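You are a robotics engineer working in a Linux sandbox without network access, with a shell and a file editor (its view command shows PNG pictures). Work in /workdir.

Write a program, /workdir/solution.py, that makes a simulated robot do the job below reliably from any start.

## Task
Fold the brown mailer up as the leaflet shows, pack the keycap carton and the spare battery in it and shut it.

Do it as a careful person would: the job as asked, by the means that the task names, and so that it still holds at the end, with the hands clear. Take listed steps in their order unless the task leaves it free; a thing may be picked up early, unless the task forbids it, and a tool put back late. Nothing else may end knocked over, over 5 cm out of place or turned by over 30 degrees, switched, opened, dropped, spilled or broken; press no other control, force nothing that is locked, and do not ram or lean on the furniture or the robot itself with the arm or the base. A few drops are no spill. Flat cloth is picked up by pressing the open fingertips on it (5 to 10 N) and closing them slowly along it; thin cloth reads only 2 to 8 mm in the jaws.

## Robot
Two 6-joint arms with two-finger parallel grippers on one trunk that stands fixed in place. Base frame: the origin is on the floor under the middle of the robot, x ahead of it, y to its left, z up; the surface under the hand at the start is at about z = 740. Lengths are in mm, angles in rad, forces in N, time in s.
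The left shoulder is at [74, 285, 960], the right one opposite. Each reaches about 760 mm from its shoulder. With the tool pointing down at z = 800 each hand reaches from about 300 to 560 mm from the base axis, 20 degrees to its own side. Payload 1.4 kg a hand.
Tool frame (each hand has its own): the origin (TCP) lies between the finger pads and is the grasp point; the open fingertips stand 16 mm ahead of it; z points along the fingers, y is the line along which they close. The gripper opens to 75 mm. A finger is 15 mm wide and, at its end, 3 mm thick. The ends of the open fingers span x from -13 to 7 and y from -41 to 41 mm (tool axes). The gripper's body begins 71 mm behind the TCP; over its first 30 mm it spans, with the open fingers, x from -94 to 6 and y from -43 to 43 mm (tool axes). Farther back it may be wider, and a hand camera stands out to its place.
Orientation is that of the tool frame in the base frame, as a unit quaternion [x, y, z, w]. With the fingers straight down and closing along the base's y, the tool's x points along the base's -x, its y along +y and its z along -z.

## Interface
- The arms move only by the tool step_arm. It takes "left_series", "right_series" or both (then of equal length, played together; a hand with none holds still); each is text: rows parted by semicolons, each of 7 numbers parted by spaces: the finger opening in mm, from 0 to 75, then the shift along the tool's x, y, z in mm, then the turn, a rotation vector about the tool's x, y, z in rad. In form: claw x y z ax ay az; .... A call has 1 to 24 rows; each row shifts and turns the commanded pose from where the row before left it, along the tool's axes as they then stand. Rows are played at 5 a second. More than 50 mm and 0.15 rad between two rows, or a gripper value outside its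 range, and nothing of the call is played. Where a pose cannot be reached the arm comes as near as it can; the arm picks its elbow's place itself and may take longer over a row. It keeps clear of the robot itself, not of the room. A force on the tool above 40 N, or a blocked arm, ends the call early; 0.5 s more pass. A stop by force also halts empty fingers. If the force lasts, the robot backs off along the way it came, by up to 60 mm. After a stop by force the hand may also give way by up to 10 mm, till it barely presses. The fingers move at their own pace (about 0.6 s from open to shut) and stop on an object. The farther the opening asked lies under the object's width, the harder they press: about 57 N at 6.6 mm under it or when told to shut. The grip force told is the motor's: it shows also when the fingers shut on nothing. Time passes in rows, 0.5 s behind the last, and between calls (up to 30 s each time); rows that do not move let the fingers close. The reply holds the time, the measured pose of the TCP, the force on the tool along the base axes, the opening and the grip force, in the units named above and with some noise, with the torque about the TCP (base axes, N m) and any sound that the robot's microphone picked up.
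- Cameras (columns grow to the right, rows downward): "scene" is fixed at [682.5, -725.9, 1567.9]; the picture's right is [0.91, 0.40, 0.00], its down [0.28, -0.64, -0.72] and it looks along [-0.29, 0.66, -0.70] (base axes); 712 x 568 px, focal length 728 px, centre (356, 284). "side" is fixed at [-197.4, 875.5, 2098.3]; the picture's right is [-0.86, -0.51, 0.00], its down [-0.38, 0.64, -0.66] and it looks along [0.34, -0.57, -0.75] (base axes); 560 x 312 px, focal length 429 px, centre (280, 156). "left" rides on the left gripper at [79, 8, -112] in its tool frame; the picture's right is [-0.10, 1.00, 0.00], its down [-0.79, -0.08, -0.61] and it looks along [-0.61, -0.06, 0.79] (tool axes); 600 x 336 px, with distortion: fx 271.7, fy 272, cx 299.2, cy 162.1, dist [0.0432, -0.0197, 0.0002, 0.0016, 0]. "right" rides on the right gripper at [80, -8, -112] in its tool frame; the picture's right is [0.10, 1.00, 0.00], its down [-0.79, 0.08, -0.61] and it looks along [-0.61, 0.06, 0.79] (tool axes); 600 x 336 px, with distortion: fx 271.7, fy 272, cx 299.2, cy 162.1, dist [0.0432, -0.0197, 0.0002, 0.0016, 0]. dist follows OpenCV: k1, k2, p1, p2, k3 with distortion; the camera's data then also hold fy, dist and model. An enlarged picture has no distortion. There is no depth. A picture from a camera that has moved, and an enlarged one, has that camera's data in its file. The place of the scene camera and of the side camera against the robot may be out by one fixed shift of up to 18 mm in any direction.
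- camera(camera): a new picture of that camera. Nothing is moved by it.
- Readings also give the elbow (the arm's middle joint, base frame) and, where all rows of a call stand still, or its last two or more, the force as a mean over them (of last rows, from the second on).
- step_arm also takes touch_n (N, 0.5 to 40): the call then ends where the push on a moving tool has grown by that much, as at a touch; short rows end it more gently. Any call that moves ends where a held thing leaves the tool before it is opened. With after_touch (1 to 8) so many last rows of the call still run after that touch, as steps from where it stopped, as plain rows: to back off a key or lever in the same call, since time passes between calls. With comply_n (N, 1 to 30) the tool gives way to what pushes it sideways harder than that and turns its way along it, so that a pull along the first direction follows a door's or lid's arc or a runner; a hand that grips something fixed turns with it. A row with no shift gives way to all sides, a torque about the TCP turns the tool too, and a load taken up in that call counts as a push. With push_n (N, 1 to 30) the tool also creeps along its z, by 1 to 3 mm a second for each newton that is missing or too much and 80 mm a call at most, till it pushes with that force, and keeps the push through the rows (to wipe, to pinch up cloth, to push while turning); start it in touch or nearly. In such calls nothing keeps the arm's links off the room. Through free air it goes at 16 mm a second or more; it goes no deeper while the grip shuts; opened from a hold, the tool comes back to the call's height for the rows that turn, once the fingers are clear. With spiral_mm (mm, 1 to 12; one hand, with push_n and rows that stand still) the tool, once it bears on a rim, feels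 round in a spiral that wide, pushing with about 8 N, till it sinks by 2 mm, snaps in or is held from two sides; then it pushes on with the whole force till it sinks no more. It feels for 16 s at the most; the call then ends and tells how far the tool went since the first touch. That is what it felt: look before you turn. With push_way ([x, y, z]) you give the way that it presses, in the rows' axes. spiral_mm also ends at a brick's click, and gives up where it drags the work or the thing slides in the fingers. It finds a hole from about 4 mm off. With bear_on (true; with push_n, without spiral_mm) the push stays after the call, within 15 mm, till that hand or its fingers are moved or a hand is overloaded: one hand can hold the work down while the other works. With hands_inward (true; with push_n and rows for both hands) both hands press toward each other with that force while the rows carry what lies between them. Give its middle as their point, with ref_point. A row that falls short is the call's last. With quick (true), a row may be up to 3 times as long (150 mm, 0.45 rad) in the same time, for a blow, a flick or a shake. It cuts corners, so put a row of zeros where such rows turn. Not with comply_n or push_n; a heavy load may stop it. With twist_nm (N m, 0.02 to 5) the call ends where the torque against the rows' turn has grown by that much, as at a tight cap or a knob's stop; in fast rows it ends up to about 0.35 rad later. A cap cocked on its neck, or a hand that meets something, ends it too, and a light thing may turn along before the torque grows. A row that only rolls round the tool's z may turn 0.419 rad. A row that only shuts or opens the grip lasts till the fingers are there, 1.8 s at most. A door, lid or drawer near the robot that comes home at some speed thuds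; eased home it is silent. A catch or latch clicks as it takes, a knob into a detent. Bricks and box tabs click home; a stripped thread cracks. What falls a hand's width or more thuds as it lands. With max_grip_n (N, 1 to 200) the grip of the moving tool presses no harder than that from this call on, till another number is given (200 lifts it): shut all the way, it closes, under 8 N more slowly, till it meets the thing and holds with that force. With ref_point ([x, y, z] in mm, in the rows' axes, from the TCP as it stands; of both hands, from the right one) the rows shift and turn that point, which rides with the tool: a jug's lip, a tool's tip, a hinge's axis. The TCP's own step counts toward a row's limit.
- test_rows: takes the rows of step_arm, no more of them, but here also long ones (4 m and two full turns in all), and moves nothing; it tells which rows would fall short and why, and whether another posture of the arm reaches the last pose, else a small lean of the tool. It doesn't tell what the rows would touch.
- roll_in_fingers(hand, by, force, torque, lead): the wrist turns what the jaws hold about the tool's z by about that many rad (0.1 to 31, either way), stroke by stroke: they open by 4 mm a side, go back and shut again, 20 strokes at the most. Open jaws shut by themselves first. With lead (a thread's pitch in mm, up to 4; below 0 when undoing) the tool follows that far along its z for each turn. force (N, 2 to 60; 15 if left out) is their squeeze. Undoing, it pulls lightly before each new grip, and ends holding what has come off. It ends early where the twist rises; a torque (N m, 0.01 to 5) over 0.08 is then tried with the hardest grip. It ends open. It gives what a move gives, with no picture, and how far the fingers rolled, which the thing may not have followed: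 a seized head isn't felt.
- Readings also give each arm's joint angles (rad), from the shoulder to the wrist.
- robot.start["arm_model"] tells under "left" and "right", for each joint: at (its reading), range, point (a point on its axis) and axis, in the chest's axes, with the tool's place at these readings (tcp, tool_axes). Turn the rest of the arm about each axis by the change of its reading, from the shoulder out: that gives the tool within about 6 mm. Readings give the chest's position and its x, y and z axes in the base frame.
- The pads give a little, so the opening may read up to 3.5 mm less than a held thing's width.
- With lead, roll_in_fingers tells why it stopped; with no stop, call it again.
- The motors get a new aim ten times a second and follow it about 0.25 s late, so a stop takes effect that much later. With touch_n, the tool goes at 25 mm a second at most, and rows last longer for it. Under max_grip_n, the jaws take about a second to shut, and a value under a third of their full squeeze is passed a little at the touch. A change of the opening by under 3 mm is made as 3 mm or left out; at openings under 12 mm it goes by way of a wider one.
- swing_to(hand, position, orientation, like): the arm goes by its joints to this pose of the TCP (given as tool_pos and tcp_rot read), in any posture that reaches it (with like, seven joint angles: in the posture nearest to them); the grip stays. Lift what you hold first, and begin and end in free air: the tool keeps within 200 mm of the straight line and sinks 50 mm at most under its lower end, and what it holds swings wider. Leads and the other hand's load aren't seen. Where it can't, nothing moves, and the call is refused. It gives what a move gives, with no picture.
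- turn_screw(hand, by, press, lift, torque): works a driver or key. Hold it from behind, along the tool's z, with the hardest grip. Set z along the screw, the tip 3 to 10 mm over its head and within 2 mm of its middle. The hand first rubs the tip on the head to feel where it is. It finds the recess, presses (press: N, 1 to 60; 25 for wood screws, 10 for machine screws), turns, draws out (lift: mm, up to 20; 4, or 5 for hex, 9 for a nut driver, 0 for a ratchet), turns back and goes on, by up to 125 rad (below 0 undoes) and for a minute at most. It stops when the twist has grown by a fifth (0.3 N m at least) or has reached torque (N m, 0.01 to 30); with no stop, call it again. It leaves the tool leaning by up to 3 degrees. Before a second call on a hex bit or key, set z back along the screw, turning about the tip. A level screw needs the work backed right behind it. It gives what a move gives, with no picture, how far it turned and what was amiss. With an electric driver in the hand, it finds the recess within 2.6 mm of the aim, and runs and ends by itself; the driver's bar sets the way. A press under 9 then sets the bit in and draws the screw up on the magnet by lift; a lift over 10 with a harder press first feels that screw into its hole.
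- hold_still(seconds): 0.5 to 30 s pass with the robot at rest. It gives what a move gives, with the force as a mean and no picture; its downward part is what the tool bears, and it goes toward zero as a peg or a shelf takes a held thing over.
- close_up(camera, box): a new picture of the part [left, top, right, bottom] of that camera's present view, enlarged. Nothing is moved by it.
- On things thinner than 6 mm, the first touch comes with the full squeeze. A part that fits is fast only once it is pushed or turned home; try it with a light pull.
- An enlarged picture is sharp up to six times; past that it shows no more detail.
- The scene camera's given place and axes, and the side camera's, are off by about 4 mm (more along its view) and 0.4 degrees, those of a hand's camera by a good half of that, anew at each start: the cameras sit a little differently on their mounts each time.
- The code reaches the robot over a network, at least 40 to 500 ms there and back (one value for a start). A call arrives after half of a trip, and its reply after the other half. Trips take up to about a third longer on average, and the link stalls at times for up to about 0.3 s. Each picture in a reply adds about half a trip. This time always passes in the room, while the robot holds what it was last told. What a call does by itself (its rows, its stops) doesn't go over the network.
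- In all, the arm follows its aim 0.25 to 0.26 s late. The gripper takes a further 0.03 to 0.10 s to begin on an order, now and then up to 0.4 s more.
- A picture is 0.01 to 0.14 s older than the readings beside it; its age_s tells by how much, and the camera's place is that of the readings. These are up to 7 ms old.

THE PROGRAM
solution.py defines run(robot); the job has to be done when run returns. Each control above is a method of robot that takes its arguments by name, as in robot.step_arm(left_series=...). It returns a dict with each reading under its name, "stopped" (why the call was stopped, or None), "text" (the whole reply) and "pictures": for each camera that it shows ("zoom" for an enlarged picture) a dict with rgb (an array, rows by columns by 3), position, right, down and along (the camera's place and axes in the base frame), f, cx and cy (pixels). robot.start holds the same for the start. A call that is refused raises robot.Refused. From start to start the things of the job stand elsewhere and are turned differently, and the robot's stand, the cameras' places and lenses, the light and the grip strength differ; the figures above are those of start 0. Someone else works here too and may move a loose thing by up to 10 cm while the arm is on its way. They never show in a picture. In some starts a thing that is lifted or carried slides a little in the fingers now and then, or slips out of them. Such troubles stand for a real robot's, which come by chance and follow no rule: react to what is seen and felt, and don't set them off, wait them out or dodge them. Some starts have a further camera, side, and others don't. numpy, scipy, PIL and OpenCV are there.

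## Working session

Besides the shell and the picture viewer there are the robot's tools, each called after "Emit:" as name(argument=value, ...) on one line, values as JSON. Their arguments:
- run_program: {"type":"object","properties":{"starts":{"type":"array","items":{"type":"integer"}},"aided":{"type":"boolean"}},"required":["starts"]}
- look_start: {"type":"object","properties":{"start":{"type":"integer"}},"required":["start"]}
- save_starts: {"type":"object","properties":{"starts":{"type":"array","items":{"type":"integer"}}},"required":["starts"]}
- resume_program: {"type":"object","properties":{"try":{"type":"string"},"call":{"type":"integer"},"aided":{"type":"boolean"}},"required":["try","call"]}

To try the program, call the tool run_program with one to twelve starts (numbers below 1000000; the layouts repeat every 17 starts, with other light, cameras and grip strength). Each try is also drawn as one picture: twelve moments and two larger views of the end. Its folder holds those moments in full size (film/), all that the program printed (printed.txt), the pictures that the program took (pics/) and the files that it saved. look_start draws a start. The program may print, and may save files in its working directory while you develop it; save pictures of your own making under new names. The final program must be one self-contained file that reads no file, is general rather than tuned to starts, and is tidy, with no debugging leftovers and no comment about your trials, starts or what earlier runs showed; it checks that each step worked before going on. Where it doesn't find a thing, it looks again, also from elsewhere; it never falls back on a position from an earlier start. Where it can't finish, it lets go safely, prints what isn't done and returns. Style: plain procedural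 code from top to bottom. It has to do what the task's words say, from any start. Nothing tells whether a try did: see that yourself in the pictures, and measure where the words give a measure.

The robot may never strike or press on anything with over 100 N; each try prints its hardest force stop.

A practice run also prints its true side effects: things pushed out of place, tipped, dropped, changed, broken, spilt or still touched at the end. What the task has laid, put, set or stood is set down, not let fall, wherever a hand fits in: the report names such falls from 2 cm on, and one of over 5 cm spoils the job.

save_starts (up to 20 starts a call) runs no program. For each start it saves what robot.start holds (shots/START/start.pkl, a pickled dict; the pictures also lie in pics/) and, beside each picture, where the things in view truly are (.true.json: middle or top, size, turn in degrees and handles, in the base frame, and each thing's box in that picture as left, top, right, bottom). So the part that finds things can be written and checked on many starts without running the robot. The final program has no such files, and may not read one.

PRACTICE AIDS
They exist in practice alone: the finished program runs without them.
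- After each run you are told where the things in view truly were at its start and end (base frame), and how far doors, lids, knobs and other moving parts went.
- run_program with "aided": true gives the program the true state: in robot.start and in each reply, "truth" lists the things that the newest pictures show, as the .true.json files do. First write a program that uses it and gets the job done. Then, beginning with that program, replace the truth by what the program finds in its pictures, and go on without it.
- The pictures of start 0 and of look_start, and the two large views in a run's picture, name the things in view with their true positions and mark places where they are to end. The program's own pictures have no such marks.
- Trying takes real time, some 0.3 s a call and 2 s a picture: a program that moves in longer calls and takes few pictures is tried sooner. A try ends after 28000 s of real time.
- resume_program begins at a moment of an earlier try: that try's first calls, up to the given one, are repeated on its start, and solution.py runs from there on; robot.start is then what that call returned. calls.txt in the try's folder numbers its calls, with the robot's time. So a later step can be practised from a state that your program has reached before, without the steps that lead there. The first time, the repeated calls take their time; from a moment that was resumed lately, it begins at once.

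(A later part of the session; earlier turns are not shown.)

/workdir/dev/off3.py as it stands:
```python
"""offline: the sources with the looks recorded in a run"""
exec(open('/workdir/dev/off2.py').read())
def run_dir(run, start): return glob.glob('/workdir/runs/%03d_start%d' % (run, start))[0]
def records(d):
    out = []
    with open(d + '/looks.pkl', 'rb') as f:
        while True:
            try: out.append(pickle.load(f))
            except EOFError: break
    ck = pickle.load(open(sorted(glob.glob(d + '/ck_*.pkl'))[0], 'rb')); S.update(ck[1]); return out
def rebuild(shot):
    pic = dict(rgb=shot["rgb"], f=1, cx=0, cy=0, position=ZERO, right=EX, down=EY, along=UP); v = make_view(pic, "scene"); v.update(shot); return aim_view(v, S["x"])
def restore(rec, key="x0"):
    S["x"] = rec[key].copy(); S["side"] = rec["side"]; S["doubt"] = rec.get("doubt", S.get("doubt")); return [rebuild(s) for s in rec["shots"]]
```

```bash
cd /workdir; cat src/d_look.py src/e_table.py
```

```text
def photograph(camera):
    """A view from a hand's camera, or the part of the scene camera's view that holds the mailer."""
    if camera != "scene":
        return make_view(call("camera", camera=hand(camera))["pictures"][hand(camera)], hand(camera))
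    wide, middle = aim_view(S["scene"], S["x"]), np.r_[S["x"][BOX:BOX + 2], TABLE + 50]
    size = np.array(wide["dark"].shape[::-1])
    half = size * min(0.5, 240 * wide["f"][0] / np.linalg.norm(middle - wide["eye"]) / size[1])
    centre = np.clip(project(wide, middle)[0], half, size - half)
    box = np.clip([centre - half, centre + half], 0, size).ravel().tolist()
    return make_view(call("close_up", camera=camera, box=box)["pictures"]["zoom"], camera)


def pose_grid(pose, shifts, turns):
    return pose + np.stack(np.meshgrid(shifts, shifts, turns), -1).reshape(-1, 3)


def carry_all(points, pose, poses):
    """The points as they ride along from pose to each of the poses."""
    (c, s), (x, y) = cos_sin(poses[:, 2:] - pose[2]), (points[:, :2] - pose[:2]).T
    return np.dstack([poses[:, :1] + c * x - s * y, poses[:, 1:2] + s * x + c * y, points[:, 2] + 0 * c])


def search_pose(views, span, step, reach):
    """Moves the estimate to the place within span mm where the edges fit best."""
    pose, count = S["x"][BOX:BOX + 3], int(span / step)
    poses = pose_grid(pose, step * np.arange(-count, count + 1), step / 3 * np.arange(-count, count + 1))
    score = -0.1 * np.linalg.norm((poses - pose) * [1, 1, 3], axis=1)
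    for view in views:
        _, points, along = visible_edges(S["x"], view["eye"])
        points, along = points[::3], along[::3]
        for yaw in np.unique(poses[:, 2]):
            these, middle = poses[:, 2] == yaw, np.r_[pose[:2], yaw]
            runs = np.diff([project(view, carry(p, pose, middle))[0] for p in (points, points + along)], axis=0)[0]
            uv, ok = project(view, carry_all(points, pose, poses[these]))
            score[these] += (evidence(view, reach)[(direction_bin(runs), *pixel(view, uv))] * ok).sum(1)
    S["x"][BOX:BOX + 3] = poses[score.argmax()]


def search_creases(views, ranges):
    """Tries each crease through its range, from the floor outward, and keeps the angle that fits best."""
    waiting = sorted(ranges, key=NAMES.index)
    for name in waiting * 2:
        waiting = waiting[1:]
        counted = 1 - CARRIED[:, [NAMES.index(other) - 1 for other in waiting]].max(1, initial=0)
        tried, scores, x = np.arange(ranges[name][0], ranges[name][1] + 1, 3.0), [], S["x"].copy()
        for x[CREASE[name]] in tried:
            scores.append(agreement(views, x, 3)[0] @ counted)
        scores = cv2.GaussianBlur(np.array(scores), (3, 3), 0).ravel() - 0.05 * abs(tried - S["x"][CREASE[name]])
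        S["x"][CREASE[name]] = tried[scores.argmax()]


def named(name):
    return name if name in CREASE else ("right " if S["side"] > 0 else "left ") + name


def angle(name):
    return S["x"][CREASE[named(name)]]


def expect(angles):
    for name, value in angles.items():
        S["x"][CREASE[named(name)]] = value


def share(views):
    """From -1 to 1: how well the views bear the estimate out."""
    total, count = agreement(views, S["x"])
    return total.sum() / (count.sum() + 20)


def look(ranges={}, cameras=("left", "right", "scene")):
    """Measures the mailer's pose and its creases; those in ranges may be anywhere within them."""
    views = [photograph(camera) for camera in cameras]
    ranges, believed, results = {named(name): span for name, span in ranges.items()}, S["x"].copy(), []
    for spans in ([(24, 4, 4)], [(130, 10, 9), (12, 3, 3)]) if len(views) > 1 else ([],):
        S["x"] = believed.copy()
        for span in spans:
            search_pose(views, *span)
        search_creases(views, ranges)
        fit(views, np.r_[3, 3, 1, [3 if angle(name) > 2 else 0.5 for name in CREASE]])
        results.append((share(views), S["x"].copy()))
        if results[-1][0] > 0.25:
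            break
    S["x"] = max(results, key=lambda result: result[0])[1]
    if len(views) > 1:
        use_frame(S["x"][BOX:BOX + 3])
    return views


# ---------------------------------------------------------------- the things to be packed

ITEMS = {"battery": (70, 38, 18), "carton": (95, 50, 17)}


def item_tone(view, name):
    """How far each pixel's colour is from the table's toward the orange battery's or the green carton's, up to 1."""
    if name not in view:
        red = cv2.GaussianBlur(view["colour"][..., 1], (0, 0), 1)
        red -= np.median(red[(view["tint"] > 0.3) & ~view["dark"]])
        view[name] = np.clip(red / 1.8 if name == "battery" else -red / 1.6, 0, 1)
    return view[name]


def item_scores(view, name, poses, base, margin):
    """For each pose and side of the thing, how much more its colour shows just inside its outline than outside."""
    length, width, height = ITEMS[name]
    out = np.repeat([EX, EY, -EX, -EY], 9, 0)
    rim = (out + cross(UP, out) * np.tile(np.linspace(-0.8, 0.8, 9), 4)[:, None]) * [length / 2, width / 2, 0]
    inner, outer = [carry_all(rim + out * d, ZERO, poses) for d in (-margin, margin)]
    hides_foot = ((view["eye"] - inner) * (outer - inner)).sum(2, keepdims=True) < 0
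    tones = []
    for points in (inner, outer):
        uv, ok = project(view, points + UP * (TABLE + base + height * hides_foot), hands=False)
        tones.append(np.where(ok, sample(item_tone(view, name), uv), np.nan))
    return np.nan_to_num(tones[0] - tones[1]).reshape(-1, 4, 9).mean(2)


def fit_item(views, name, place, base=0):
    """The thing's pose near place, and how clearly its two worst opposite sides show."""
    pose, turns = np.r_[place[:2], 0], np.arange(0, 180, 10)
    for step in (6, 2, 0.7):
        poses = pose_grid(pose, step * np.arange(-4, 5), turns)
        sides = np.array([item_scores(view, name, poses, base, max(step, 2.5)) for view in views])
        best = sides.sum((0, 2)).argmax()
        pose, turns = poses[best], step * np.arange(-3, 4) / 2
    return pose, sides[:, best].max(0).reshape(2, 2).mean(0).min()


def find_item(views, name, base=0):
    """Searches the table within reach for the thing; None where it does not show."""
    grid, votes, found = table_grid(base + 12, 5), 0, []
    for view in views:
        uv, ok = project(view, grid, hands=False)
        votes = votes + ok * (sample(item_tone(view, name), uv) > 0.85)
    votes = cv2.GaussianBlur(votes.astype(np.float32), (0, 0), 3) * (grid[..., 0] > 90) * (grid[..., 0] < 720)
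    for _ in range(3):
        place = grid.reshape(-1, 3)[votes.argmax()]
        votes *= np.linalg.norm(grid - place, axis=2) > 60
        found.append(fit_item(views, name, place, base))
    pose, clarity = max(found, key=lambda candidate: candidate[1])
    return pose if clarity > 0.4 else None


# ---------------------------------------------------------------- the table, and sliding the mailer on it

MIDDLE = np.array([0.0, 55.0, 0.0])
OUTLINE = np.c_[RIM[::4, 1:3], 0 * RIM[::4, 0]]


def map_table(views):
    """Notes for each place how far it is from the table's end, and from what stands on its far side."""
    grid, wood, seen = table_grid(0, 5), 0, 0
    for view in views:
        tint, ok = top_view(view, view["tint"], grid)
        wood, seen = wood + ok * (tint > 0.75 * np.median(view["tint"][(view["tint"] > 0.3) & ~view["dark"]])), seen + ok
    _, patch, stats, _ = cv2.connectedComponentsWithStats(((wood <= seen / 2) | (wood < 2)).astype(np.uint8))
    free = (patch == 0) | (stats[patch, cv2.CC_STAT_AREA] < 600)
    for name, mask in (("support", free), ("room", free | (grid[..., 0] < 560))):
        S[name] = 5 * cv2.distanceTransform(mask.astype(np.uint8), cv2.DIST_L2, 5)


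def margin(name, points):
    cells = np.clip(np.round((points[..., :2] + [0, 750]) / 5).astype(int), 0, np.array(S[name].shape) - 1)
    return S[name][cells[..., 0], cells[..., 1]]


def work_place(wanted, borne):
    """The pose nearest to the wanted one at which the table bears these points of the mailer."""
    poses = pose_grid(np.array(wanted, float), np.arange(-100, 101, 5), np.arange(-15, 16, 5))
    lacking = np.maximum(15 - margin("support", carry_all(np.c_[borne, np.zeros(len(borne))], ZERO, poses)), 0).sum(1)
    return poses[(np.linalg.norm((poses - wanted) * [2, 1, 4], axis=1) + 20 * lacking).argmin()]


def next_stroke(pose, goal):
    """The next pose on the way: the blank is turned where there is room for it, a part of the turn at a time."""
    here, there = carry(MIDDLE, ZERO, pose), carry(MIDDLE, ZERO, goal)
    left = wrap(goal[2] - pose[2])
    if abs(left) > 20:
        places = table_grid(-TABLE, 10).reshape(-1, 3)
        lacking = 3 * np.maximum(250 - margin("room", places), 0) + 10 * np.maximum(100 - margin("support", places), 0)
        there = places[(np.linalg.norm(places - there, axis=1) + lacking).argmin()]
        left *= (np.linalg.norm(there - here) < 50) / np.ceil(abs(left) / 40)
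    middle = here + (there - here) / np.ceil(np.linalg.norm(there - here) / 160 + 1e-6)
    return np.r_[(middle - turn(UP, pose[2] + left) @ MIDDLE)[:2], pose[2] + left]


def swept_places(pose, goals):
    """Where the blank's outline passes on its way through the goals."""
    poses = [pose]
    for goal in goals:
        for _ in range(8):
            poses += list(np.linspace(poses[-1], next_stroke(poses[-1], goal), 5))
    return carry_all(OUTLINE, ZERO, np.array(poses)).reshape(-1, 3)


def slide_points(pose, goal, panels):
    """For each hand a point of the flat card to press on: far apart, over the table and within easy reach."""
    flat = cv2.erode(FACES[[NAMES.index(name) for name in panels]].max(0), np.ones((35, 35)))
    rows, columns = np.nonzero(flat[::5, ::5])
    points = np.c_[5 * columns - 230, 5 * rows - 130, np.full(len(rows), TABLE + 2)]
    path, chosen = carry_all(points, ZERO, np.linspace(pose, goal, 5)), {}
    for h, out in zip(HANDS, (1, -1)):
        far = np.maximum(np.linalg.norm(path[..., :2] - S["arm"][h]["points"][0, :2], axis=2) - 420, 0)
        awkward = far + np.maximum(260 - path[..., 0], 0) + 4 * np.maximum(20 - margin("support", path), 0)
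        chosen[h] = points[(out * path[..., 1] - 3 * awkward).min(0).argmax()]
    return chosen


def slide_stroke(goal, panels, press=6):
    """Both hands press on the card and slide it to the goal."""
    pose = S["x"][BOX:BOX + 3].copy()
    steps = np.linspace(pose, goal, int(np.linalg.norm((goal - pose) * [1, 1, 3]) / 12) + 4)
    ways = {}
    for (h, point), out in zip(slide_points(pose, goal, panels).items(), (1, -1)):
        R, path = ori(90 * out, 0, 20 * out), carry_all(point[None], ZERO, steps)[:, 0]
        ways[h] = [spot(path[0] + 60 * UP, R, 0), spot(path[0] + 10 * UP, R), spot(path[0], R, mm=5), spot(path[0], R, push=-press * UP)]
        for a, b in zip(path, path[1:]):
            ways[h].append(spot(b, R, push=press * (0.45 * (b - a) / (np.linalg.norm(b - a) + 0.1) - UP), rows=1))
        ways[h] += [dict(ways[h][-1], rows=2), spot(path[-1], R, push=-press * UP), spot(path[-1], R), spot(path[-1] + 60 * UP, R)]
    swing(**{h: path[0] for h, path in ways.items()})
    for part in (slice(1, 4), slice(4, None)):
        move(**{h: path[part] for h, path in ways.items()})


def slide_mailer(goal, panels):
    for _ in range(12):
        pose = S["x"][BOX:BOX + 3]
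        if np.linalg.norm(pose[:2] - goal[:2]) < 8 and abs(wrap(pose[2] - goal[2])) < 2.5:
            return
        aim = next_stroke(pose, goal)
        slide_stroke(aim, panels)
        S["x"][BOX:BOX + 3] = aim
        use_frame([*aim[:2], -90] if abs(wrap(aim[2] + 90)) > 15 else aim)
        rest()
        look()
```

```bash
cd /workdir; cat src/f_fold.py src/g_pack.py
```

```text
# ---------------------------------------------------------------- folding

def rest():
    """Both hands go to where they are clear of the mailer and their cameras see it."""
    move(work=[way([115, -20, 145], ori(-15, 14, -5), 0)], hold=[way([-115, -20, 145], ori(195, -14, -5), 0)])
    S["trail"] = []


def hold_down(p, R, above=90):
    """The holding hand's way down onto the point p, on which it then presses."""
    S["hold"] = way(p, R)
    return [way(p + above * UP, R, 0), way(p + 10 * UP, R), way(p, R, mm=5), brace(ZERO)]


def brace(push, rows=4):
    return dict(S["hold"], push=work_axes() @ push - 16 * UP, rows=rows)


def let_go(above=90):
    return [dict(S["hold"], p=S["hold"]["p"] + z * UP) for z in (0, 12, above)]


def panel(name, **angles):
    """The turn and shift of a wall or the lid in the mailer's frame."""
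    return folded({**{crease: angle(crease) for crease in ("front", "back", "lid")}, **angles})[name]


def swung(out, angle):
    """Directions along and across a flap that points out when flat and is raised by angle."""
    c, s = cos_sin(angle)
    return out * c + UP * s, UP * c - out * s


def edge_way(flap, angle, press, lift, rock=24, yaw=4, deep=0, beyond=0, z=0, down=0, grip=62, back=7, **pace):
    """The outer finger's pad against a flap's far edge, pressing toward the crease and lifting."""
    out, along = flap["out"], flap["along"]
    R = turn(cross(out, along), yaw) @ tilt(tilt(frame(-UP, along), along, rock), out, back)
    radial, across = swung(out, angle)
    return way(flap["crease"] + z * UP + radial * (flap["reach"] + beyond), R, grip, fingertip(R, out, grip / 2) + [6.5, 0, -deep],
               across * lift - radial * press - UP * down, on_pad=True, **pace)


def catch_edge(flap, press):
    """Presses the pad against the flat card's edge and rocks it, so that the edge rides up onto the pad."""
    touch = edge_way(flap, 0, 0, 0, 0, -9, beyond=8, z=-3, mm=4)
    move(work=[edge_way(flap, 0, 0, 0, 0, -9, beyond=10, z=6), touch])
    z = where("work", touch["at"])[2] - 0.5
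    move(hold=[brace(flap["out"] * press / 2, 6)],
         work=[edge_way(flap, 0, 0, 0, 0, -9, beyond=6, z=z, rows=1), edge_way(flap, 0, 3, 0, 0, -9, z=z, down=1, rows=3),
               edge_way(flap, 0, press, 0, 0, -9, z=z, down=1.5, rows=3)])
    move(work=[edge_way(flap, 0, press, 0, 24, -9, z=z, down=3, rows=8)])
    move(work=[edge_way(flap, 0, press, 0, z=z, down=2, rows=5)])


def raise_front(attempt):
    flap = dict(crease=np.array([55, -54, 0]), out=-EY, along=EX, reach=60)
    leant = tilt(ori(-107), [-1, 0.3, 0], 35)
    holding = hold_down(np.array([-14, 38, 2]), leant, 50)
    move(hold=[way([-120, 30, 100], leant)])
    if angle("front") < 15:
        swing(work=edge_way(flap, 0, 0, 0, 0, -9, beyond=10, z=35))
        move(hold=holding)
        catch_edge(flap, 8)
        move(work=[edge_way(flap, 6, 8, 1.8, deep=5, rows=3), edge_way(flap, 16, 8, 4.4, deep=5, rows=3),
                   edge_way(flap, 30, 7, 4.6, deep=5, rows=4), edge_way(flap, 55, 4, 4.6, 26, 0, 8, rows=5)])
        expect({"front": 50})
        look({"front": (0, 75)}, ["work"])
        if angle("front") < 30:
            raise Trouble("the front wall's edge slipped off the finger")
    else:
        behind = min(angle("front") - 10, 55)
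        swing(work=edge_way(flap, behind, 0, 0, 26, 0, 8, 8, z=50))
        move(hold=holding)
        move(work=[edge_way(flap, behind, 0, 0, 26, 0, 8, 8, mm=10), edge_way(flap, 55, 2, 4.6, 26, 0, 10, mm=5)])
    R = ori(0, 30, -5)

    def over(angle, r, push=0, grip=34, mm=8):
        radial, across = swung(-EY, angle)
        return way([63, -54, 0] + r * radial, R, grip, fingertip(R, -EY, grip / 2) + 6 * EX, push * across, mm=mm, on_pad=True)

    move(hold=[brace(-3 * EY)], work=[edge_way(flap, 70, 1, 4.5, 28, 0, 14, grip=55, mm=5), over(90, 46, 5, 40)])
    move(work=[over(120, 50, 5), over(144, 52, 10)])
    wait(12)
    move(hold=[brace(ZERO)], work=[over(130, 52, 2), over(100, 52), over(80, 52), over(80, 100, mm=20)])
    move(hold=let_go(), work=[way([150, -20, 120], R)])
    expect({"front": 82})


def lid_height():
    Q, t = panel("lid")
    return (Q @ [80, 212, 1.5] + t)[2]


def raise_back(attempt):
    out, along = heading(70.4), heading(-19.6)
    point, leant, upright = np.array([-8, -16, 2]), ori(180, -20, -26), ori(180, -20, -5)
    holding = [way(point + [0, 3, 10], upright), way(point + [0, 0, 8], leant)] + hold_down(point, leant)[2:]
    R = tilt(tilt(frame(-UP, along), along, 10), out, 5)
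    pad = fingertip(R, out, 31) + 6 * EX

    def edge(off, z, press=0, down=0, **pace):
        return way([96, 207, z] + out * off, R, 62, pad, -out * press - UP * down, **pace)

    def lift(angle, x, r, press=0, push=0, z=0, mm=8):
        radial, across = swung(EY, angle)
        return way([x, 54, z] + r * radial, R, 62, pad, push * across - press * (radial + 0.35 * EX), mm=mm)

    def under(angle, x, r, press=0, push=0, z=0, R=ori(0, 35, 22), mm=12):
        radial, across = swung(EY, angle)
        return way([x, 54, z] + r * radial, R, 0, fingertip(R, -EY, 2.5), push * across - press * radial, mm=mm)

    swing(hold=way(point + [-25, 5, 80], upright, 0), work=way([170, 120, 110], R, 0))
    move(hold=holding)
    if lid_height() < 12:
        move(work=[edge(8, 35), edge(8, 6), edge(8, -1, mm=4), edge(-1, -1, mm=4)])
        move(hold=[brace(2 * out)], work=[edge(-2, -1, 3, 7, rows=4), edge(-2, -1, 5, 2, rows=3), edge(-2, -1, 5, rows=2)])
        move(work=[lift(angle, 95, 150, 4.8, 1.7, -1, 4) for angle in (10, 22, 35)])
        move(hold=[brace(ZERO)], work=[lift(22, 95, 153, 1, 0.5, -2), lift(15, 98, 160), lift(15, 108, 165)])
        expect({"back": 8})
        look({"back": (0, 24)}, ["work"])
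        if lid_height() < 8:
            raise Trouble("the lid's edge slipped off the finger")
    low, start = tilt(frame(-UP, along), along, 35), np.clip(angle("back") - 12, 8, 55)
    stages = [(25, 83, 156, 4, 1.5, -16, low, 6), (45, 83, 154, 3, 1.5, -16, low, 8), (60, 83, 152, 2, 1.5, -16, low),
              (75, 83, 135, 1, 1.5, 0, ori(0, 35, 0)), (90, 83, 130, 1, 1.5), (105, 80, 115, 1, 1.7), (115, 70, 85, 1, 2.3),
              (122, 62, 55, 1, 3.5), (142, 62, 55, 0, 10)]
    move(work=[under(start + 12, 110 + 1.4 * (start - 8), 180, R=low, mm=20), under(start, 105, 170, z=-16, R=low, mm=15),
               under(start, 85, 160, z=-16, R=low, mm=8), under(start, 83, 158, 4, z=-16, R=low, mm=8)])
    move(work=[under(*stage) for stage in stages if stage[0] > start])
    wait(12)
    move(work=[under(125, 62, 55, 0, 2, mm=8), under(95, 62, 55, mm=8), under(60, 62, 55, mm=15), under(60, 170, 60, mm=40),
               way([190, 50, 70], ori(0, 35, 0)), way([180, -10, 110], ori(0, 25, -8))])
    move(hold=[S["hold"], way(point + [0, 3, 8], leant), way([-30, -5, 10], ori(180, -25, -10)), way([-60, -5, 90], ori(180, -25, -10))])
    expect({"back": 82, "lid": -18})


# For each ear: its angle, how far out and up it is pushed, the hand's lean toward X and Y, and the push.
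EAR_STROKES = {
    "back": [(-14, 95, 22, 28, 18), (-38, 46, 18, 28, 22), (-10, 38, 18, 28, 25, 1), (35, 37, 18, 34, 10, 2),
             (80, 37, 18, 35, -10, 2.3), (120, 37, 18, 30, -20, 2.3), (155, 37, 18, 30, -28, 2.3)],
    "front": [(-22, 95, 30, 30, -5), (-42, 48, 20, 30, -10), (-10, 38, 18, 30, -18, 1), (35, 37, 18, 34, -12, 2),
              (80, 37, 18, 35, 0, 2.3), (120, 37, 18, 35, 10, 2.3), (155, 37, 18, 35, 14, 2.3)]}
EAR_FOLDED = 80


def fold_ears(attempt):
    def behind(wall, angle, r, up, lean_x, lean_y, push=0):
        (Q, t), (radial, across) = panel(wall), swung(EX, angle)
        point = [85, (54 + up) * (1 if wall == "back" else -1), 1.5] + r * radial
        return way(Q @ point + t, ori(-160, lean_x, lean_y), 0, push=push * Q @ across)

    move(hold=hold_down(np.array([-46, -3, 2]), ori(180, -20, -8)),
         work=[way([180, -10, 110], ori(-30, 25, -8)), way([200, 0, 70], ori(-100, 25, 0)), way([190, 30, 45], ori(-160, 28, 10))])
    for wall, strokes in EAR_STROKES.items():
        if angle(wall + " ear") < EAR_FOLDED:
            move(work=[behind(wall, *stroke) for stroke in strokes[:2]])
            move(10, work=[behind(wall, *stroke) for stroke in strokes[2:]])
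            wait(4 + 6 * attempt)
            move(14, work=[behind(wall, *stroke[:5]) for stroke in strokes[5:3:-1]]
                 + [behind(wall, 60, 60, 25, *strokes[4][3:5]), behind(wall, 35, 100, 40, *strokes[4][3:5])])
            expect({wall + " ear": 86})
    move(hold=let_go(), work=[way([190, -30, 100], ori(-90, 25, 0)), way([170, -10, 110], ori(0, 25, -8))])


def straighten_walls():
    """Folding the ears has bent both walls outward; this pushes them upright again."""
    def wing(back, x=100, off=5, push=0):
        Q, t = panel("lid", back=back)
        return way(Q @ [x, 205, 1.5] + t + [0, off, -18], ori(0, 35, 5), 0, push=-push * EY)

    def front(angle, r, off, push=0, x=60):
        radial, across = swung(-EY, angle)
        return way([x, -54, 1.5] + r * radial + off * across, ori(0, 35, -8), 0, push=push * across)

    if angle("back") < 82:
        now = angle("back")
        move(work=[way([200, 40, 110], ori(0, 35, 5)), wing(now, 190, 25), wing(now, 100, 25)])
        move(12, work=[wing(now), wing(max(now, 78), push=0.5), wing(92, push=1.5), wing(75), wing(75, 190)])
        expect({"back": 83})
    if angle("front") < 82:
        move(work=[way([190, -20, 90], ori(0, 35, -8)), front(55, 55, -8, x=140), front(55, 50, -8)])
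        move(12, work=[front(75, 48, -6, 1), front(90, 48, -6, 3), front(60, 50, -8), front(55, 55, -8, x=140)])
        expect({"front": 85})
    move(work=[way([200, -30, 100], ori(0, 35, -8))])


def lift_side_flap():
    flap = dict(crease=np.array([88.3, -8, 0]), out=EX, along=-EY, reach=127)
    move(work=[edge_way(flap, 0, 0, 0, 0, -9, beyond=10, z=45)])
    catch_edge(flap, 6)
    move(work=[edge_way(flap, 4, 5, 0.8, deep=5, rows=3), edge_way(flap, 14, 4, 1.4, deep=5, rows=4),
               edge_way(flap, 30, 3, 1.5, deep=5, rows=5), edge_way(flap, 55, 1.5, 1.5, 26, 0, 10, rows=6)])
    expect({"outer": 45, "top": 12, "inner": 10})
    look({"outer": (0, 66)}, ["work"])
    if angle("outer") < 25:
        raise Trouble("the side flap's edge slipped off the finger")
    move(hold=[brace(EX)], work=[edge_way(flap, 85, 0, 1.5, 26, 0, 14, -3, back=12, rows=6)])
    move(15, work=[edge_way(flap, 65, 0, 0, 26, 0, 14, -1, back=12), edge_way(flap, 50, 0, 0, 26, 0, 0, 23, back=12)])
    expect({"outer": 37, "top": 2, "inner": 1})


def inner_finger(x, z, lean, grip=0, push=ZERO):
    R = ori(-90, lean, -25)
    return way([x, 4, z], R, grip, fingertip(R, -EX, grip / 2), push, on_pad=True)


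def roll_side_wall():
    """The fingers push the side flap upright; then, opening, they roll its end over and down."""
    def outside(angle, r, lean, push=0):
        radial, across = swung(EX, angle)
        return inner_finger(*([88.3, 0, 1.5] + r * radial - 4 * across)[::2], lean, 0, push * across)

    def rolled(angle, lean, grip, push_x, push_z):
        radial, across = swung(EX, 90 + angle)
        point = [88.3 - 6.8 * angle / 150, 0, 62.5] + 45 * radial - 2 * across
        return inner_finger(*point[::2], lean, grip, np.array([push_x, 0, push_z]))

    now = angle("outer")
    move(work=[way([215, 0, 130], ori(-90, 25, -25), 0), outside(now - 22, 135, 28), outside(now - 14, 105, 28)])
    move(12, work=[outside(now, 105, 28, 1), outside(70, 105, 25, 1.6), outside(90, 106, 22, 2)])
    move(10, work=[rolled(20, 18, 12, -3.3, -1.2), rolled(45, 14, 45, -2.5, -2.5), rolled(65, 12, 64, -1.5, -3.2), rolled(90, 12, 62, 0, -3.5)])
    move(8, work=[rolled(105, 11, 56, -1, -3.4), rolled(120, 10, 50, -1.5, -3), rolled(135, 9, 42, -2, -2.5), rolled(150, 8, 32, -2.5, -2)])


def lock_side_wall():
    """Pinches the rolled wall together and presses it down with the palm, so that its tabs click into the floor."""
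    R = ori(-90, 1, -25)

    def palm(z, push, grip=9, **pace):
        return way([85, -20, z], ori(-90, 0, -43), grip, [6, 0, -56], -push * UP, **pace)

    move(5, work=[way([75, 4, 10], R, 31, push=[-2, 0, -1]), way([85, 4, 8.5], R, 0, rows=4), way([85, 4, 8.5], R, rows=5)])
    move(work=[way([85, 4, 8.5], R, 9, rows=4)])
    move(work=[palm(72, 0, mm=7), palm(64, 4, rows=3), palm(64, 15, rows=6), palm(64, 15, rows=2)])
    move(hold=[brace(ZERO, 6)], work=[palm(66, 0, rows=6), palm(66, 0, 30, rows=2), way([85, 0, 90], R, 30)])
    expect({"outer": 90, "top": 90, "inner": 90, "front ear": 90, "back ear": 90, "front": 90, "back": 89})


def build_side(attempt):
    move(hold=hold_down(np.array([-28, 0, 2]), ori(180, -32, -3)), work=[way([180, -10, 130], ori(0, 25, -8))])
    if angle("outer") < 20:
        straighten_walls()
        lift_side_flap()
    roll_side_wall()
    lock_side_wall()
    move(hold=let_go(), work=[way([140, -10, 120], ori(-45, 20, -15), 0)])


# ---------------------------------------------------------------- packing

PACKER = {"battery": "left", "carton": "right"}


def from_above(name):
    """The tool's axes for a grasp across the thing; the battery is taken with a lean that later clears the lid."""
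    h, pose, options = PACKER[name], S[name], []
    for end in (heading(pose[2]), -heading(pose[2])):
        R = tilt(frame(-UP, end), end, 22 * (name == "battery"))
        q, miss = posture(h, spot([*pose[:2], TABLE], R))
        options.append((abs(q[5]) + miss + max(0, 230 - pose[0] - 150 * end[0]) / 30, R))
    return min(options, key=lambda option: option[0])[1]


def look_around(name):
    """Looks for a thing over its hand's half of the table."""
    h, views = PACKER[name], []
    out = 1 if h == "left" else -1
    for x, y, roll in ((350, 170, 90), (330, 330, 90), (300, 300, 180), (420, 200, 0)):
        swing(**{h: spot([x, y * out, TABLE + 200], ori(roll * out), 0)})
        views += [photograph(h), make_view(call("camera", camera="scene")["pictures"]["scene"], "scene")]
        pose = find_item(views, name)
        if pose is not None:
            return pose
    raise Trouble("the %s is nowhere to be seen" % name)


def locate(name):
    """Brings the open hand over the thing and measures where it lies now; gives the tool's axes."""
    h = PACKER[name]
    for _ in range(4):
        R, believed = from_above(name), S[name]
        swing(**{h: spot([*believed[:2], TABLE] + R @ [15, 0, -90], R, 75)})
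        views = [photograph(h)]
        S[name], clarity = fit_item(views, name, believed)
        if clarity < 0.45:
            S[name] = find_item(views, name)
            S[name] = look_around(name) if S[name] is None else S[name]
        elif np.linalg.norm(S[name][:2] - believed[:2]) < 15 and abs(wrap(S[name][2] - believed[2], 180)) < 15:
            return from_above(name)
    raise Trouble("the %s does not show clearly" % name)


def check_held(name):
    if abs(gap(PACKER[name]) + 1 - ITEMS[name][1]) > 4:
        raise Trouble("the %s is not in the fingers" % name)


def pick_up(name):
    """Gives the height of the fingertips over the thing's underside."""
    h, R = PACKER[name], locate(name)
    z, place = 5 + 6.5 * abs(R[2, 0]), np.r_[S[name][:2], TABLE]
    move(**{h: [spot(place + 30 * UP, R, min(75, ITEMS[name][1] + 26)), spot(place + z * UP, R, mm=8)]})
    if where(h)[2] > z + 6:
        raise Trouble("a finger came down on the %s" % name)
    move(options=dict(max_grip_n=20), **{h: [spot(place + z * UP, R, 0, rows=7)]})
    S["carrying"] = name
    check_held(name)
    move(**{h: [spot(place + (z + 15) * UP, R, mm=5)]})
    check_held(name)
    return z


def set_down(name, place, R, lift):
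    h = PACKER[name]
    move(**{h: [spot(place + 15 * UP, R, mm=15), spot(place, R, mm=6)]})
    check_held(name)
    S["carrying"] = None
    move(options=dict(max_grip_n=200), **{h: [spot(place, R, ITEMS[name][1] + 6, rows=4), spot(place + 35 * UP, R, mm=10), spot(place + lift, R)]})


def in_the_way(name, swept):
    return np.linalg.norm(swept[:, :2] - S[name][:2], axis=1).min() < ITEMS[name][0] / 2 + 35


def put_aside(name, swept):
    """Sets a thing down where the blank and the fingers will not come."""
    h, out = PACKER[name], 1 if PACKER[name] == "left" else -1
    places = table_grid(0, 20).reshape(-1, 3)
    clear = np.linalg.norm(places[:, None, :2] - swept[::7, :2], axis=2).min(1)
    lacking = np.maximum(ITEMS[name][0] / 2 + 55 - clear, 0) + np.maximum(80 - margin("support", places), 0)
    place = places[(np.linalg.norm(places[:, :2] - [370, 330 * out], axis=1) + 10 * lacking).argmin()]
    z = pick_up(name)
    S[name] = np.r_[place[:2], 0]
    R = from_above(name)
    swing(**{h: spot(place + (z + 25) * UP, R)})
    set_down(name, place + z * UP, R, 100 * UP)
    locate(name)


def in_mailer(name):
    """The thing's X, Y and yaw in the mailer's frame."""
    pose = S["x"][BOX:BOX + 3]
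    return np.r_[carry(np.r_[S[name][:2], 0], pose, ZERO)[:2], S[name][2] - pose[2]]


def pack(name):
    """The battery goes crosswise at the left end, the carton lengthwise beside it."""
    h, battery = PACKER[name], name == "battery"
    S["side"] = -1 if battery else 1
    x, y, R = (48, 4, ori(-90, -10, -22)) if battery else (in_mailer("battery")[0] + 70, 0, ori(0))
    z = pick_up(name) + 3 + 3 * battery
    move(**{h: [spot(np.r_[S[name][:2], TABLE + 45], fk(h, S["q"][h])[1])]})
    swing(work=way([200, -10, 55], R), hold=way([-210, -20, 145], ori(195, -20, -5)))
    move(work=[way([175, -10, 90], R), way([x, y - 4, 90], R)])
    check_held(name)
    goal = way([x, y, z], R)
    set_down(name, goal["p"], goal["R"], work_axes() @ [0, -8, 90])
    S[name] = fit_item([photograph(h)], name, goal["p"], 3)[0]
    move(work=[way([150, -20, 130], R)])
```

```bash
cd /workdir; cat src/h_shut.py src/i_run.py dev/z_debug.py; cat dev/mk.sh dev/all.txt; cat dev/v.py; ls runs | tail -5; ls dev
```

```text
# ---------------------------------------------------------------- shutting

WING_FOLDED = 84


def fold_wing(attempt):
    """One finger of the open hand folds the wing far over, while the other one backs the lid."""
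    (Q, t), (c, s), peak = panel("lid"), cos_sin(68), 157 + 4 * attempt

    def on_lid(x, z, grip, push=ZERO, up=44, yaw=15, back=0, **pace):
        R = Q @ turn(-EY, yaw) @ turn(-EX, back) @ frame([-s, -c, 0], np.array([c, -s, 0]))
        return way(Q @ [x, 115 + up, 1.5 + z] + t, R, grip, fingertip(R, Q[:, 2], grip / 2), Q @ push, on_pad=True, **pace)

    def behind(angle, grip, push, off, skew=0, r=40, **more):
        radial, across = swung(EX, angle)
        point = 76.7 * EX + r * radial - off * across
        return on_lid(point[0], point[2], grip, push * swung(EX, angle + skew)[1], **more)

    def braced(*ways):
        ways = [dict(w, rows=w.get("rows", 4)) for w in ways]
        move(work=ways, hold=[brace(-(work_axes().T @ w["push"]) * [0.8, 0.8, 0] - UP, w["rows"]) for w in ways])

    move(hold=hold_down(np.array([-6, -8, 19]), ori(180, -30, -16), 75), work=[way([200, 0, 130], ori(0, 35, -5), 50)])
    move(work=[on_lid(175, 10, 50, up=90, yaw=30), on_lid(160, -15, 50, up=65, yaw=30, back=12), on_lid(122, -22, 50, yaw=30, back=12, mm=15)])
    braced(behind(0, 50, 1, 11, 45, 43, yaw=30, back=12, rows=2), behind(18, 50, 4, 4, 40, yaw=30, back=12),
           behind(35, 50, 4.2, 3, 30, yaw=30, back=12), behind(55, 50, 4, 3, 20, yaw=25, back=8))
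    grip, tip = 52 * cos_sin(peak - 15)[1] + 3, 52 * swung(EX, peak)[0]
    braced(behind(90, 54, 3.8, 1.5), behind(120, 50, 4, 1.5, -20, up=48), on_lid(43, 33, grip + 4, [-3.5, 0, -1], 52),
           on_lid(69.7 + tip[0], tip[2] - 0.5, grip, [-1.5, 0, 0], 55, rows=3))
    wait(3)
    braced(on_lid(45, 44, 56, up=55), on_lid(75, 54, 62, up=55, rows=3))
    move(work=[on_lid(110, 58, 62, up=58), on_lid(165, 50, 62, up=85)])
    move(hold=let_go(75), work=[way([200, 0, 130], ori(0, 35, -5), 0)])
    expect({"wing": 87, "lid": angle("lid") - 1})


def astride(opening, tuck, on_tuck, on_lid, tuck_torque=0.2, lid_torque=0.18, up=0, off=0, ahead=0, lean=55, **pace):
    """One fingertip on the tuck and one on the lid, which stands open by opening; the torques (N m) bend their creases."""
    (along_lid, across_lid), (along_tuck, across_tuck) = swung(-EY, opening), swung(-EY, opening - tuck)
    hinge = np.array([18, 54, 62.5])
    front = hinge + 105 * along_lid + on_tuck * along_tuck + 1.5 * across_tuck
    span, z = hinge + on_lid * along_lid + (1.5 + off) * across_lid - front, ori(0, lean, -3)[:, 2]
    span[0] = -(span @ z) / z[0]
    R, grip = frame(z, cross(-span, z)), min(75, np.linalg.norm(span))
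    first = 1000 * tuck_torque / on_tuck
    second = max(0, 1000 * lid_torque - first * (on_tuck + 105 * cos_sin(tuck)[0])) / on_lid
    return way(front + [0, -ahead, up], R, grip, fingertip(R, -EY, grip / 2) + 6.5 * EX,
               -first * across_tuck - second * across_lid, on_pad=True, **pace)


def fold_tuck():
    """The left hand pinches the tuck and bends it forward; the right hand takes it over."""
    (c, s), opening = cos_sin(48), 90 - angle("lid")
    square = frame([-s, -c, 0], np.array([c, -s, 0]))

    def pinch(tuck, grip, down=0, back=0, out=0, lean=0, r=33, more=0, **pace):
        poses = folded(dict(back=90, lid=90 - opening - more, tuck=tuck))
        Q, t = poses["tuck"]
        at = TIP + square.T @ (out * square[:, 2] - r * EY)
        return way(Q @ [27, 220, 1.5] + t, Q @ turn(EX, lean) @ square, grip, at, poses["lid"][0] @ [0, -down, -back], **pace)

    S["side"] = -1
    reach = [way([150, -10, 170], ori(0, 40, -10), 50), pinch(0, 50, out=90, lean=15), pinch(0, 50, lean=8, mm=15)]
    bend = [pinch(25, 0, 6, 1.5, rows=4), pinch(60, 0, 6, 1.5, rows=6), pinch(97, 0, 6, 1.5, more=2, rows=6)]
    ease, leave = [pinch(97, 0, 2, more=2, rows=5)], [pinch(97, 18, more=2, rows=4), pinch(97, 18, r=65, out=12, more=2, mm=12),
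                                                     pinch(85, 18, r=70, out=40, more=2)]
    move(left=reach, right=[way([-200, 0, 200], ori(180, -40, -10), 50)])
    move(left=[pinch(8, 0, rows=5), pinch(8, 0, rows=3)])
    if not 1 < gap("left") < 4:
        raise Trouble("the tuck is not between the fingers")
    move(left=bend)
    S["side"], opening = 1, opening + 2
    move(right=[astride(opening, 97, 44, 100, 0, 0, 50, 16, 15), astride(opening, 97, 44, 100, 0, 0, 35, 16), astride(opening, 97, 44, 100, 0, 0, 10, 16, mm=15)])
    move(right=[astride(opening, 100, 44, 92, 0.17, 0, off=12, rows=5)], left=ease)
    move(left=leave)
    move(8, right=[astride(109, 112, 42, 78, lid_torque=0, off=2)])
    move(left=[way([-200, -10, 120], ori(180, -40, -10), 75)])


def shut_lid(attempt):
    fold_tuck()
    for stage in ((97, 112, 42, 70), (80, 112, 42, 56), (62, 112, 42, 42)):
        move(10, work=[astride(*stage)])
    move(10, work=[astride(48, 113, 42, 36, lean=50), astride(37, 116, 42, 34, lean=45), astride(28, 113, 40, 32, 0.15, lean=45)])
    R = ori(0, 45, -3)

    def on_lid(y, opening, push, **pace):
        along, across = swung(-EY, opening)
        return way([14, y, 64 + (54 - y) * along[2] / -along[1]], R, 75, fingertip(R, EY, 37.5) + 6.5 * EX, -push * across, on_pad=True, **pace)

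    move(6, work=[on_lid(22, 20, 6), on_lid(10, 10, 5), on_lid(-10, 0, 6), on_lid(-10, 0, 10)])
    wait(5)
    move(work=[on_lid(-10, 0, 0), on_lid(-10, 50, 0, mm=10)])
    expect({"lid": 90, "tuck": 90, "left wing": 90, "right wing": 90})


# ---------------------------------------------------------------- the job

SURVEY = [([330, -40, 210], (0, 0, 0)), ([300, -70, 200], (-90, 0, 5)), ([130, -80, 200], (-90, 0, 0)), ([150, 0, 170], (0, 10, 0)),
          ([150, 50, 150], (45, 15, 5)), ([170, -10, 110], (0, 35, 0)), ([130, -70, 130], (-45, 20, -20)), ([110, -20, 150], (-150, 25, -5))]
WALLS = {"front": (0, 111), "back": (0, 111), "lid": (-45, 21)}


def begin(robot):
    S.update(robot=robot, read=dict(robot.start), arm={h: load_arm(robot.start, h) for h in HANDS}, x=FIRST_GUESS.copy(),
             clicks=0, side=1, trail=[], carrying=None, q={}, aim={}, sent={}, slide={}, push={}, command={})
    S["grip"], S["scene"] = {h: gap(h) for h in HANDS}, make_view(robot.start["pictures"]["scene"], "scene")
    for h in HANDS:
        resync(h)


def survey():
    """Finds the blank, the table and the things, and calibrates the arms and cameras on the blank's outline."""
    for _ in range(3):
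        views = []
        use_frame([370, 0, -90])
        for i, (p, lean) in enumerate(SURVEY):
            goals = {}
            for S["side"] in (-1, 1):
                goals[hand("work")] = way(p, ori(*lean), 0)
            swing(**goals)
            views += [photograph(h) for h in HANDS]
            if i in (0, 3):
                views.append(make_view(call("camera", camera="scene")["pictures"]["scene"], "scene"))
        good = views
        for _ in range(2):
            S["x"], S["doubt"] = FIRST_GUESS.copy(), np.diag(FIRST_DOUBT ** 2)
            find_blank([aim_view(view, S["x"]) for view in good][2:7])
            fit_blank(good)
            count, good = len(good), [view for view in good if share([view]) > 0.12 or agreement([view], S["x"])[1].sum() < 30]
            if len(good) == count or len(good) < 14:
                break
        for h in HANDS:
            resync(h)
        if len(good) >= 14:
            break
    else:
        raise Trouble("the flat mailer was not found")
    map_table(views)
    rest()
    for name in ITEMS:
        S[name] = find_item(views, name)
        if S[name] is None:
            S[name] = look_around(name)
            rest()


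def achieve(task, step, lacking, ranges, tries=3, tolerance=0):
    """Does a step until the pictures show that nothing is lacking."""
    for attempt in range(tries):
        if lacking() <= 0:
            return
        try:
            step(attempt)
        except Trouble as trouble:
            print("%s: %s" % (task, trouble))
            back_out()
        rest()
        look(ranges)
    if lacking() > tolerance:
        raise Trouble("could not " + task)


def do_job():
    survey()
    first = work_place([338, -60, -95], [(-14, 38), (-8, -16), (0, 0)])
    second = work_place([378, 0, -90], [(-85, -25), (85, -25), (-85, 25), (85, 25)])
    swept = swept_places(S["x"][BOX:BOX + 3], [first, second])
    for name in ITEMS:
        if in_the_way(name, swept):
            put_aside(name, swept)
            rest()
    look()
    slide_mailer(first, NAMES)
    achieve("fold the front wall", raise_front, lambda: 72 - angle("front"), {"front": WALLS["front"]}, 4, 10)
    achieve("fold the back wall", raise_back, lambda: 72 - angle("back"), WALLS, 4, 10)
    slide_mailer(second, ["left inner", "left top", "left outer", "right inner", "right top", "right outer"])
    for S["side"] in (1, -1):
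        achieve("fold the ears", fold_ears, lambda: EAR_FOLDED - min(angle("front ear"), angle("back ear")),
                {"front": (48, 99), "back": (48, 99), "lid": WALLS["lid"], "front ear": (0, 120), "back ear": (0, 120)}, 3, 15)
    for S["side"] in (1, -1):
        clicks = S["clicks"]
        achieve("lock the side wall", build_side, lambda: 2 + clicks - S["clicks"],
                {"lid": WALLS["lid"], "outer": (0, 96), "top": (0, 102), "inner": (0, 102)})
    for name in ITEMS:
        pack(name)
        rest()
        look()
    for S["side"] in (1, -1):
        achieve("fold the lid's wing", fold_wing, lambda: WING_FOLDED - angle("wing"), {"lid": WALLS["lid"], "wing": (0, 120)}, 3, 4)
    achieve("shut the lid", shut_lid, lambda: 85 - angle("lid"), {"lid": (-30, 93), "tuck": (0, 111)}, 1)


def run(robot):
    begin(robot)
    try:
        do_job()
    except Trouble as trouble:
        print("Not finished:", trouble)


# ================================================================ practice only
import pickle, time, glob, sys, traceback
np.set_printoptions(precision=1, suppress=True, linewidth=220)
D = dict(calls=0, truth={}, looks=[], skip=None, off=None)
TN = {"front wall": "front", "back wall": "back", "lid": "lid", "tuck flap": "tuck"}
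for _w in ("left ", "right "): TN.update({_w + a: _w + b for a, b in (("front ear", "front ear"), ("back ear", "back ear"), ("lid wing", "wing"), ("outer wall", "outer"), ("wall top", "top"), ("inner wall", "inner"))})
SH = lambda n: n.replace("left ", "L").replace("right ", "R").replace("front ear", "fe").replace("back ear", "be")
def print(*a):
    with open("log.txt", "a") as f: f.write(" ".join(str(x) for x in a) + "\n")
_call = call
def call(control, **k):
    r = _call(control, **k); D["calls"] += 1
    if control in ("step_arm", "hold_still"):
        for l in r.get("text", "").split("\n"):
            if not l.startswith(("played all", "t:", "left_", "right_", "chest", "left joints", "right joints", "truth", "taken")): print("   #%d" % D["calls"], l[:200])
    if r.get("pictures"):
        for t in r.get("truth", []): D["truth"][t["name"]] = dict(t, n=D["calls"])
        D["pic"] = next(iter(r["pictures"].values()))
    return r
def true_state(since):
    T = {n: t for n, t in D["truth"].items() if t["n"] > since}; b = T.get("brown mailer")
    return None if not b else np.array([*b["centre"][:2], b["yaw"]]), {TN[n[13:]]: t["now"] for n, t in T.items() if "now" in t}, b["tilt"] if b else 0
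_photograph = photograph
def photograph(camera):
    v = _photograph(camera); D["shot"].append({k: v[k] for k in ("camera", "rgb", "f", "centre", "lens", "p", "R", "doubt", "q") if k in v}); return v
D["shot"] = []
def where_from(): return "%s:%d" % (sys._getframe(2).f_code.co_name, sys._getframe(2).f_lineno)
def keep(rec):
    D["looks"].append(1); rec.update(shots=D["shot"], t=S["read"]["t"], call=D["calls"], side=S["side"], truth={n: t for n, t in D["truth"].items()}, off=D["off"])
    with open("looks.pkl", "ab") as f: pickle.dump(rec, f)
_look = look
def look(ranges={}, cameras=("left", "right", "scene")):
    if D["skip"]: return
    n0, x0, t0 = D["calls"], S["x"].copy(), time.process_time(); D["shot"] = []
    views = _look(ranges, cameras); pose, A, tl = true_state(n0); x = S["x"]; s = ""
    keep(dict(kind="look", tag=where_from(), x0=x0, x=x.copy(), doubt=S["doubt"], ranges={named(n): r for n, r in ranges.items()}, pose=pose, angles=A))
    if pose is not None:
        e = x[BOX:BOX + 3] - pose - D["off"]; e[2] = wrap(e[2]); s = "box %s moved %s err %s%s" % (x[BOX:BOX + 3].round().astype(int), (x - x0)[BOX:BOX + 3].round().astype(int), e, " TILT %.0f" % tl if tl > .6 else "")
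        if FIX and np.linalg.norm(e * [1, 1, 2]) > 8:
            x[BOX:BOX + 3] -= e; s += " FIXBOX"
            if len(views) > 1: use_frame(x[BOX:BOX + 3])
    sh = share(views)
    for n, a in A.items():
        e = x[CREASE[n]] - a
        if abs(e) > 3 or abs(a - D.setdefault("last", {}).get(n, 0)) > 2 or n in map(named, ranges): s += " %s=%.0f%s" % (SH(n), a, "(%+.0f)" % e if abs(e) > 1.5 else ""); D["last"][n] = a
        if FIX and abs(e) > 8: x[CREASE[n]] = a; s += "!"
    print(" look%d #%d t%.0f %s sh%.2f %.1fs" % (len(D["looks"]) - 1, D["calls"], S["read"]["t"], where_from(), sh, time.process_time() - t0), s)
    return views
def peek(tag, cameras=("work",), at=TIP):
    """a picture and the true state, with no effect on the estimate"""
    n0 = D["calls"]; D["shot"] = []
    for c in cameras: photograph(c)
    pose, A, tl = true_state(n0); keep(dict(kind="peek", tag=tag, x0=S["x"].copy(), x=S["x"].copy(), doubt=S["doubt"], ranges={}, pose=pose, angles=A)); s = ""
    if pose is not None:
        e = pose + D["off"] - np.r_[S["frame"][0][:2], np.degrees(np.arctan2(S["frame"][1][1, 0], S["frame"][1][0, 0]))]; s = "box %s %+.0f%s" % ((work_axes()[:2, :2].T @ e[:2]).round().astype(int), wrap(e[2]), " TILT %.0f" % tl if tl > .6 else "")
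    for n, a in A.items():
        if abs(a - D.setdefault("last", {}).get(n, 0)) > 1.5: s += " %s=%.0f" % (SH(n), a); D["last"][n] = a
    I = lambda v: " ".join("%.0f" % x for x in v)
    print("  peek%d #%d %s" % (len(D["looks"]) - 1, D["calls"], tag), s, "| H %s (%s) W %s (%s) g%.0f" % (I(where("hold")), I(pushing("hold")), I(where("work", at)), " ".join("%.1f" % x for x in pushing("work")), gap("work")))
_move = move
def move(mm=30, options={}, **ways):
    _move(mm, options, **ways); f = sys._getframe(1)
    while f.f_code.co_name in ("braced",): f = f.f_back
    if f.f_code.co_name in PEEK: peek("%s:%d" % (f.f_code.co_name, f.f_lineno), PEEK[f.f_code.co_name], ways["work"][-1]["at"] if "work" in ways else TIP)
_fit_item = fit_item
def fit_item(views, name, place, base=0):
    D["shot"] = D["shot"][-len(views):]
    r = _fit_item(views, name, place, base); t = D["truth"].get({"battery": "spare battery", "carton": "keycap carton"}[name])
    if sys._getframe(1).f_code.co_name != "find_item":
        keep(dict(kind="item", tag=name, x=S["x"].copy(), x0=S["x"].copy(), place=place, base=base, result=r, pose=None, angles={})); D["shot"] = []
        if t: print("  item%d #%d %s" % (len(D["looks"]) - 1, D["calls"], where_from()), name, r[0], "clar %.2f" % r[1], "err", np.r_[r[0][:2] - t["centre"][:2] - D["off"][:2], wrap(r[0][2] - t["yaw"] - D["off"][2], 180)], "z %.0f tilt %.0f" % (t["centre"][2] - TABLE, t.get("tilt", 0)), "stale" if t["n"] < D["calls"] - 2 else "")
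    return r
_rest = rest
def rest():
    if not D["skip"]: _rest()
def staged(f):
    def g(*a, **k):
        key = (f.__name__ + " " + " ".join(x for x in a[:1] if isinstance(x, str)) + (" %d" % len(a[1]) if f.__name__ == "slide_mailer" else "") + (" " + "LR"[S["side"] > 0] if f.__name__ == "achieve" else "")).strip()
        if D["skip"] and D["skip"] != key: return
        if D["skip"]: D["skip"] = None; S.update(D.pop("state")); S["read"].update(S["robot"].start)
        if any(s in key for s in UNTIL): raise Trouble("stopping before " + key)
        print("== %s #%d t%.0f" % (key, D["calls"], S["read"]["t"]))
        pickle.dump((key, {k: v for k, v in S.items() if k != "robot"}, {k: D[k] for k in ("calls", "off", "truth")}), open("ck_%d.pkl" % D["calls"], "wb"))
        r = f(*a, **k)
        if f.__name__ == "survey":
            pose = true_state(-1)[0]; D["off"] = S["x"][BOX:BOX + 3] - pose; D["off"][2] = wrap(D["off"][2]); print(" box", S["x"][BOX:BOX + 3], "off", D["off"], "joints", S["x"][6:12], S["x"][24:30], "items", S["battery"], S["carton"])
        return r
    return g
survey, put_aside, slide_mailer, achieve, pack = map(staged, (survey, put_aside, slide_mailer, achieve, pack))
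_begin = begin
def begin(robot):
    if "arm_model" in robot.start and robot.start["t"] < .1: return _begin(robot)
    best = []
    for path in glob.glob("/workdir/runs/%03d_*/ck_*.pkl" % RESUME):
        key, state, d = pickle.load(open(path, "rb"))
        best.append((abs(state["read"]["t"] - robot.start["t"]) + sum(np.linalg.norm(np.array(robot.start[h + "_tool_pos"]) - state["read"][h + "_tool_pos"]) for h in HANDS), -d["calls"], key, state, d))
    miss, _, key, state, d = min(best, key=lambda b: b[:2]); S.update(state, robot=robot); D.update(d, skip=key, state=dict(state)); print("resumed", key, d["calls"], "miss %.1f" % miss)
_run = run
def run(robot):
    t0 = time.time()
    try: _run(robot)
    except Exception: print(traceback.format_exc())
    peek("end", ("left", "right", "scene")); print("done t%.0f calls %d real %.0f" % (S["read"]["t"], D["calls"], time.time() - t0))
# usage: mk.sh "FIX=1; PEEK={}; UNTIL=[]; RESUME=0"   (no argument: the plain program)
cd /workdir; cat src/*.py > solution.py
if [ -n "$1" ]; then cat dev/z_debug.py >> solution.py; echo "FIX=1; PEEK={}; UNTIL=[]; RESUME=0; $1" >> solution.py; fi
python3 -c "import ast;ast.parse(open('solution.py').read())"; wc -l solution.py
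PEEK={k:("work",) for k in ("catch_edge","raise_front","raise_back","fold_ears","straighten_walls","lift_side_flap","roll_side_wall","lock_side_wall","fold_wing")}; PEEK.update(fold_tuck=("left",), shut_lid=("left",))
"""v.py run start index... : the pictures of those records, with the estimate drawn in if an index ends with +"""
exec(open('/workdir/dev/off3.py').read())
ims = []; R = None; a = sys.argv[1:]; run = int(a.pop(0))
for t in a:
    if t.endswith(":"): R = records(run_dir(run, int(t[:-1]))); continue
    t, _, pick = t.partition("/"); rec = R[int(t.rstrip("+"))]; V = restore(rec, "x")
    if pick: V = [V[int(c)] for c in pick]
    for v in V[-3:]:
        im = draw(v) if t.endswith("+") else np.ascontiguousarray(v["rgb"][:, :, ::-1]); cv2.putText(im, "%s %s" % (t, rec["tag"]), (5, 20), 0, .6, (0, 255, 255), 2); ims.append(im)
n = len(ims); montage(ims, 1 if n == 1 else 2 if n <= 4 else 3, 700 if n <= 2 else 600 if n <= 4 else 480)
067_start9
068_start0
068_start5
069_start0
069_start5
a1.py
a10.py
a11.py
a12.py
a13.py
a14.py
a15.py
a16.py
a17.py
a18.py
a19.py
a2.py
a20.py
a3.py
a4.py
a5.py
a6.py
a7.py
a8.py
a9.py
all.txt
b.sh
box.py
cal0.pkl
ck_back.pkl
ck_back1.pkl
ck_back2.pkl
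ck_back3.pkl
ck_front.pkl
clear.py
dry.py
dry2.py
e1.py
e10.py
e11.py
e12.py
e13.py
e14.py
e15.py
e16.py
e17.py
e18.py
e19.py
e2.py
e20.py
e21.py
e22.py
e23.py
e24.py
e25.py
e26.py
e27.py
e28.py
e3.py
e4.py
e5.py
e6.py
e7.py
e8.py
e9.py
lib0.py
lib1.py
lib2.py
lib3.py
lib4.py
mk.sh
off.py
off2.py
off3.py
p.sh
plan.py
show.py
st0.py
steps.py
steps_old.py
steps_truth.py
t1.py
t2.py
t3.py
t4.py
v.py
var
vis0.py
vis1.py
z_debug.py
```

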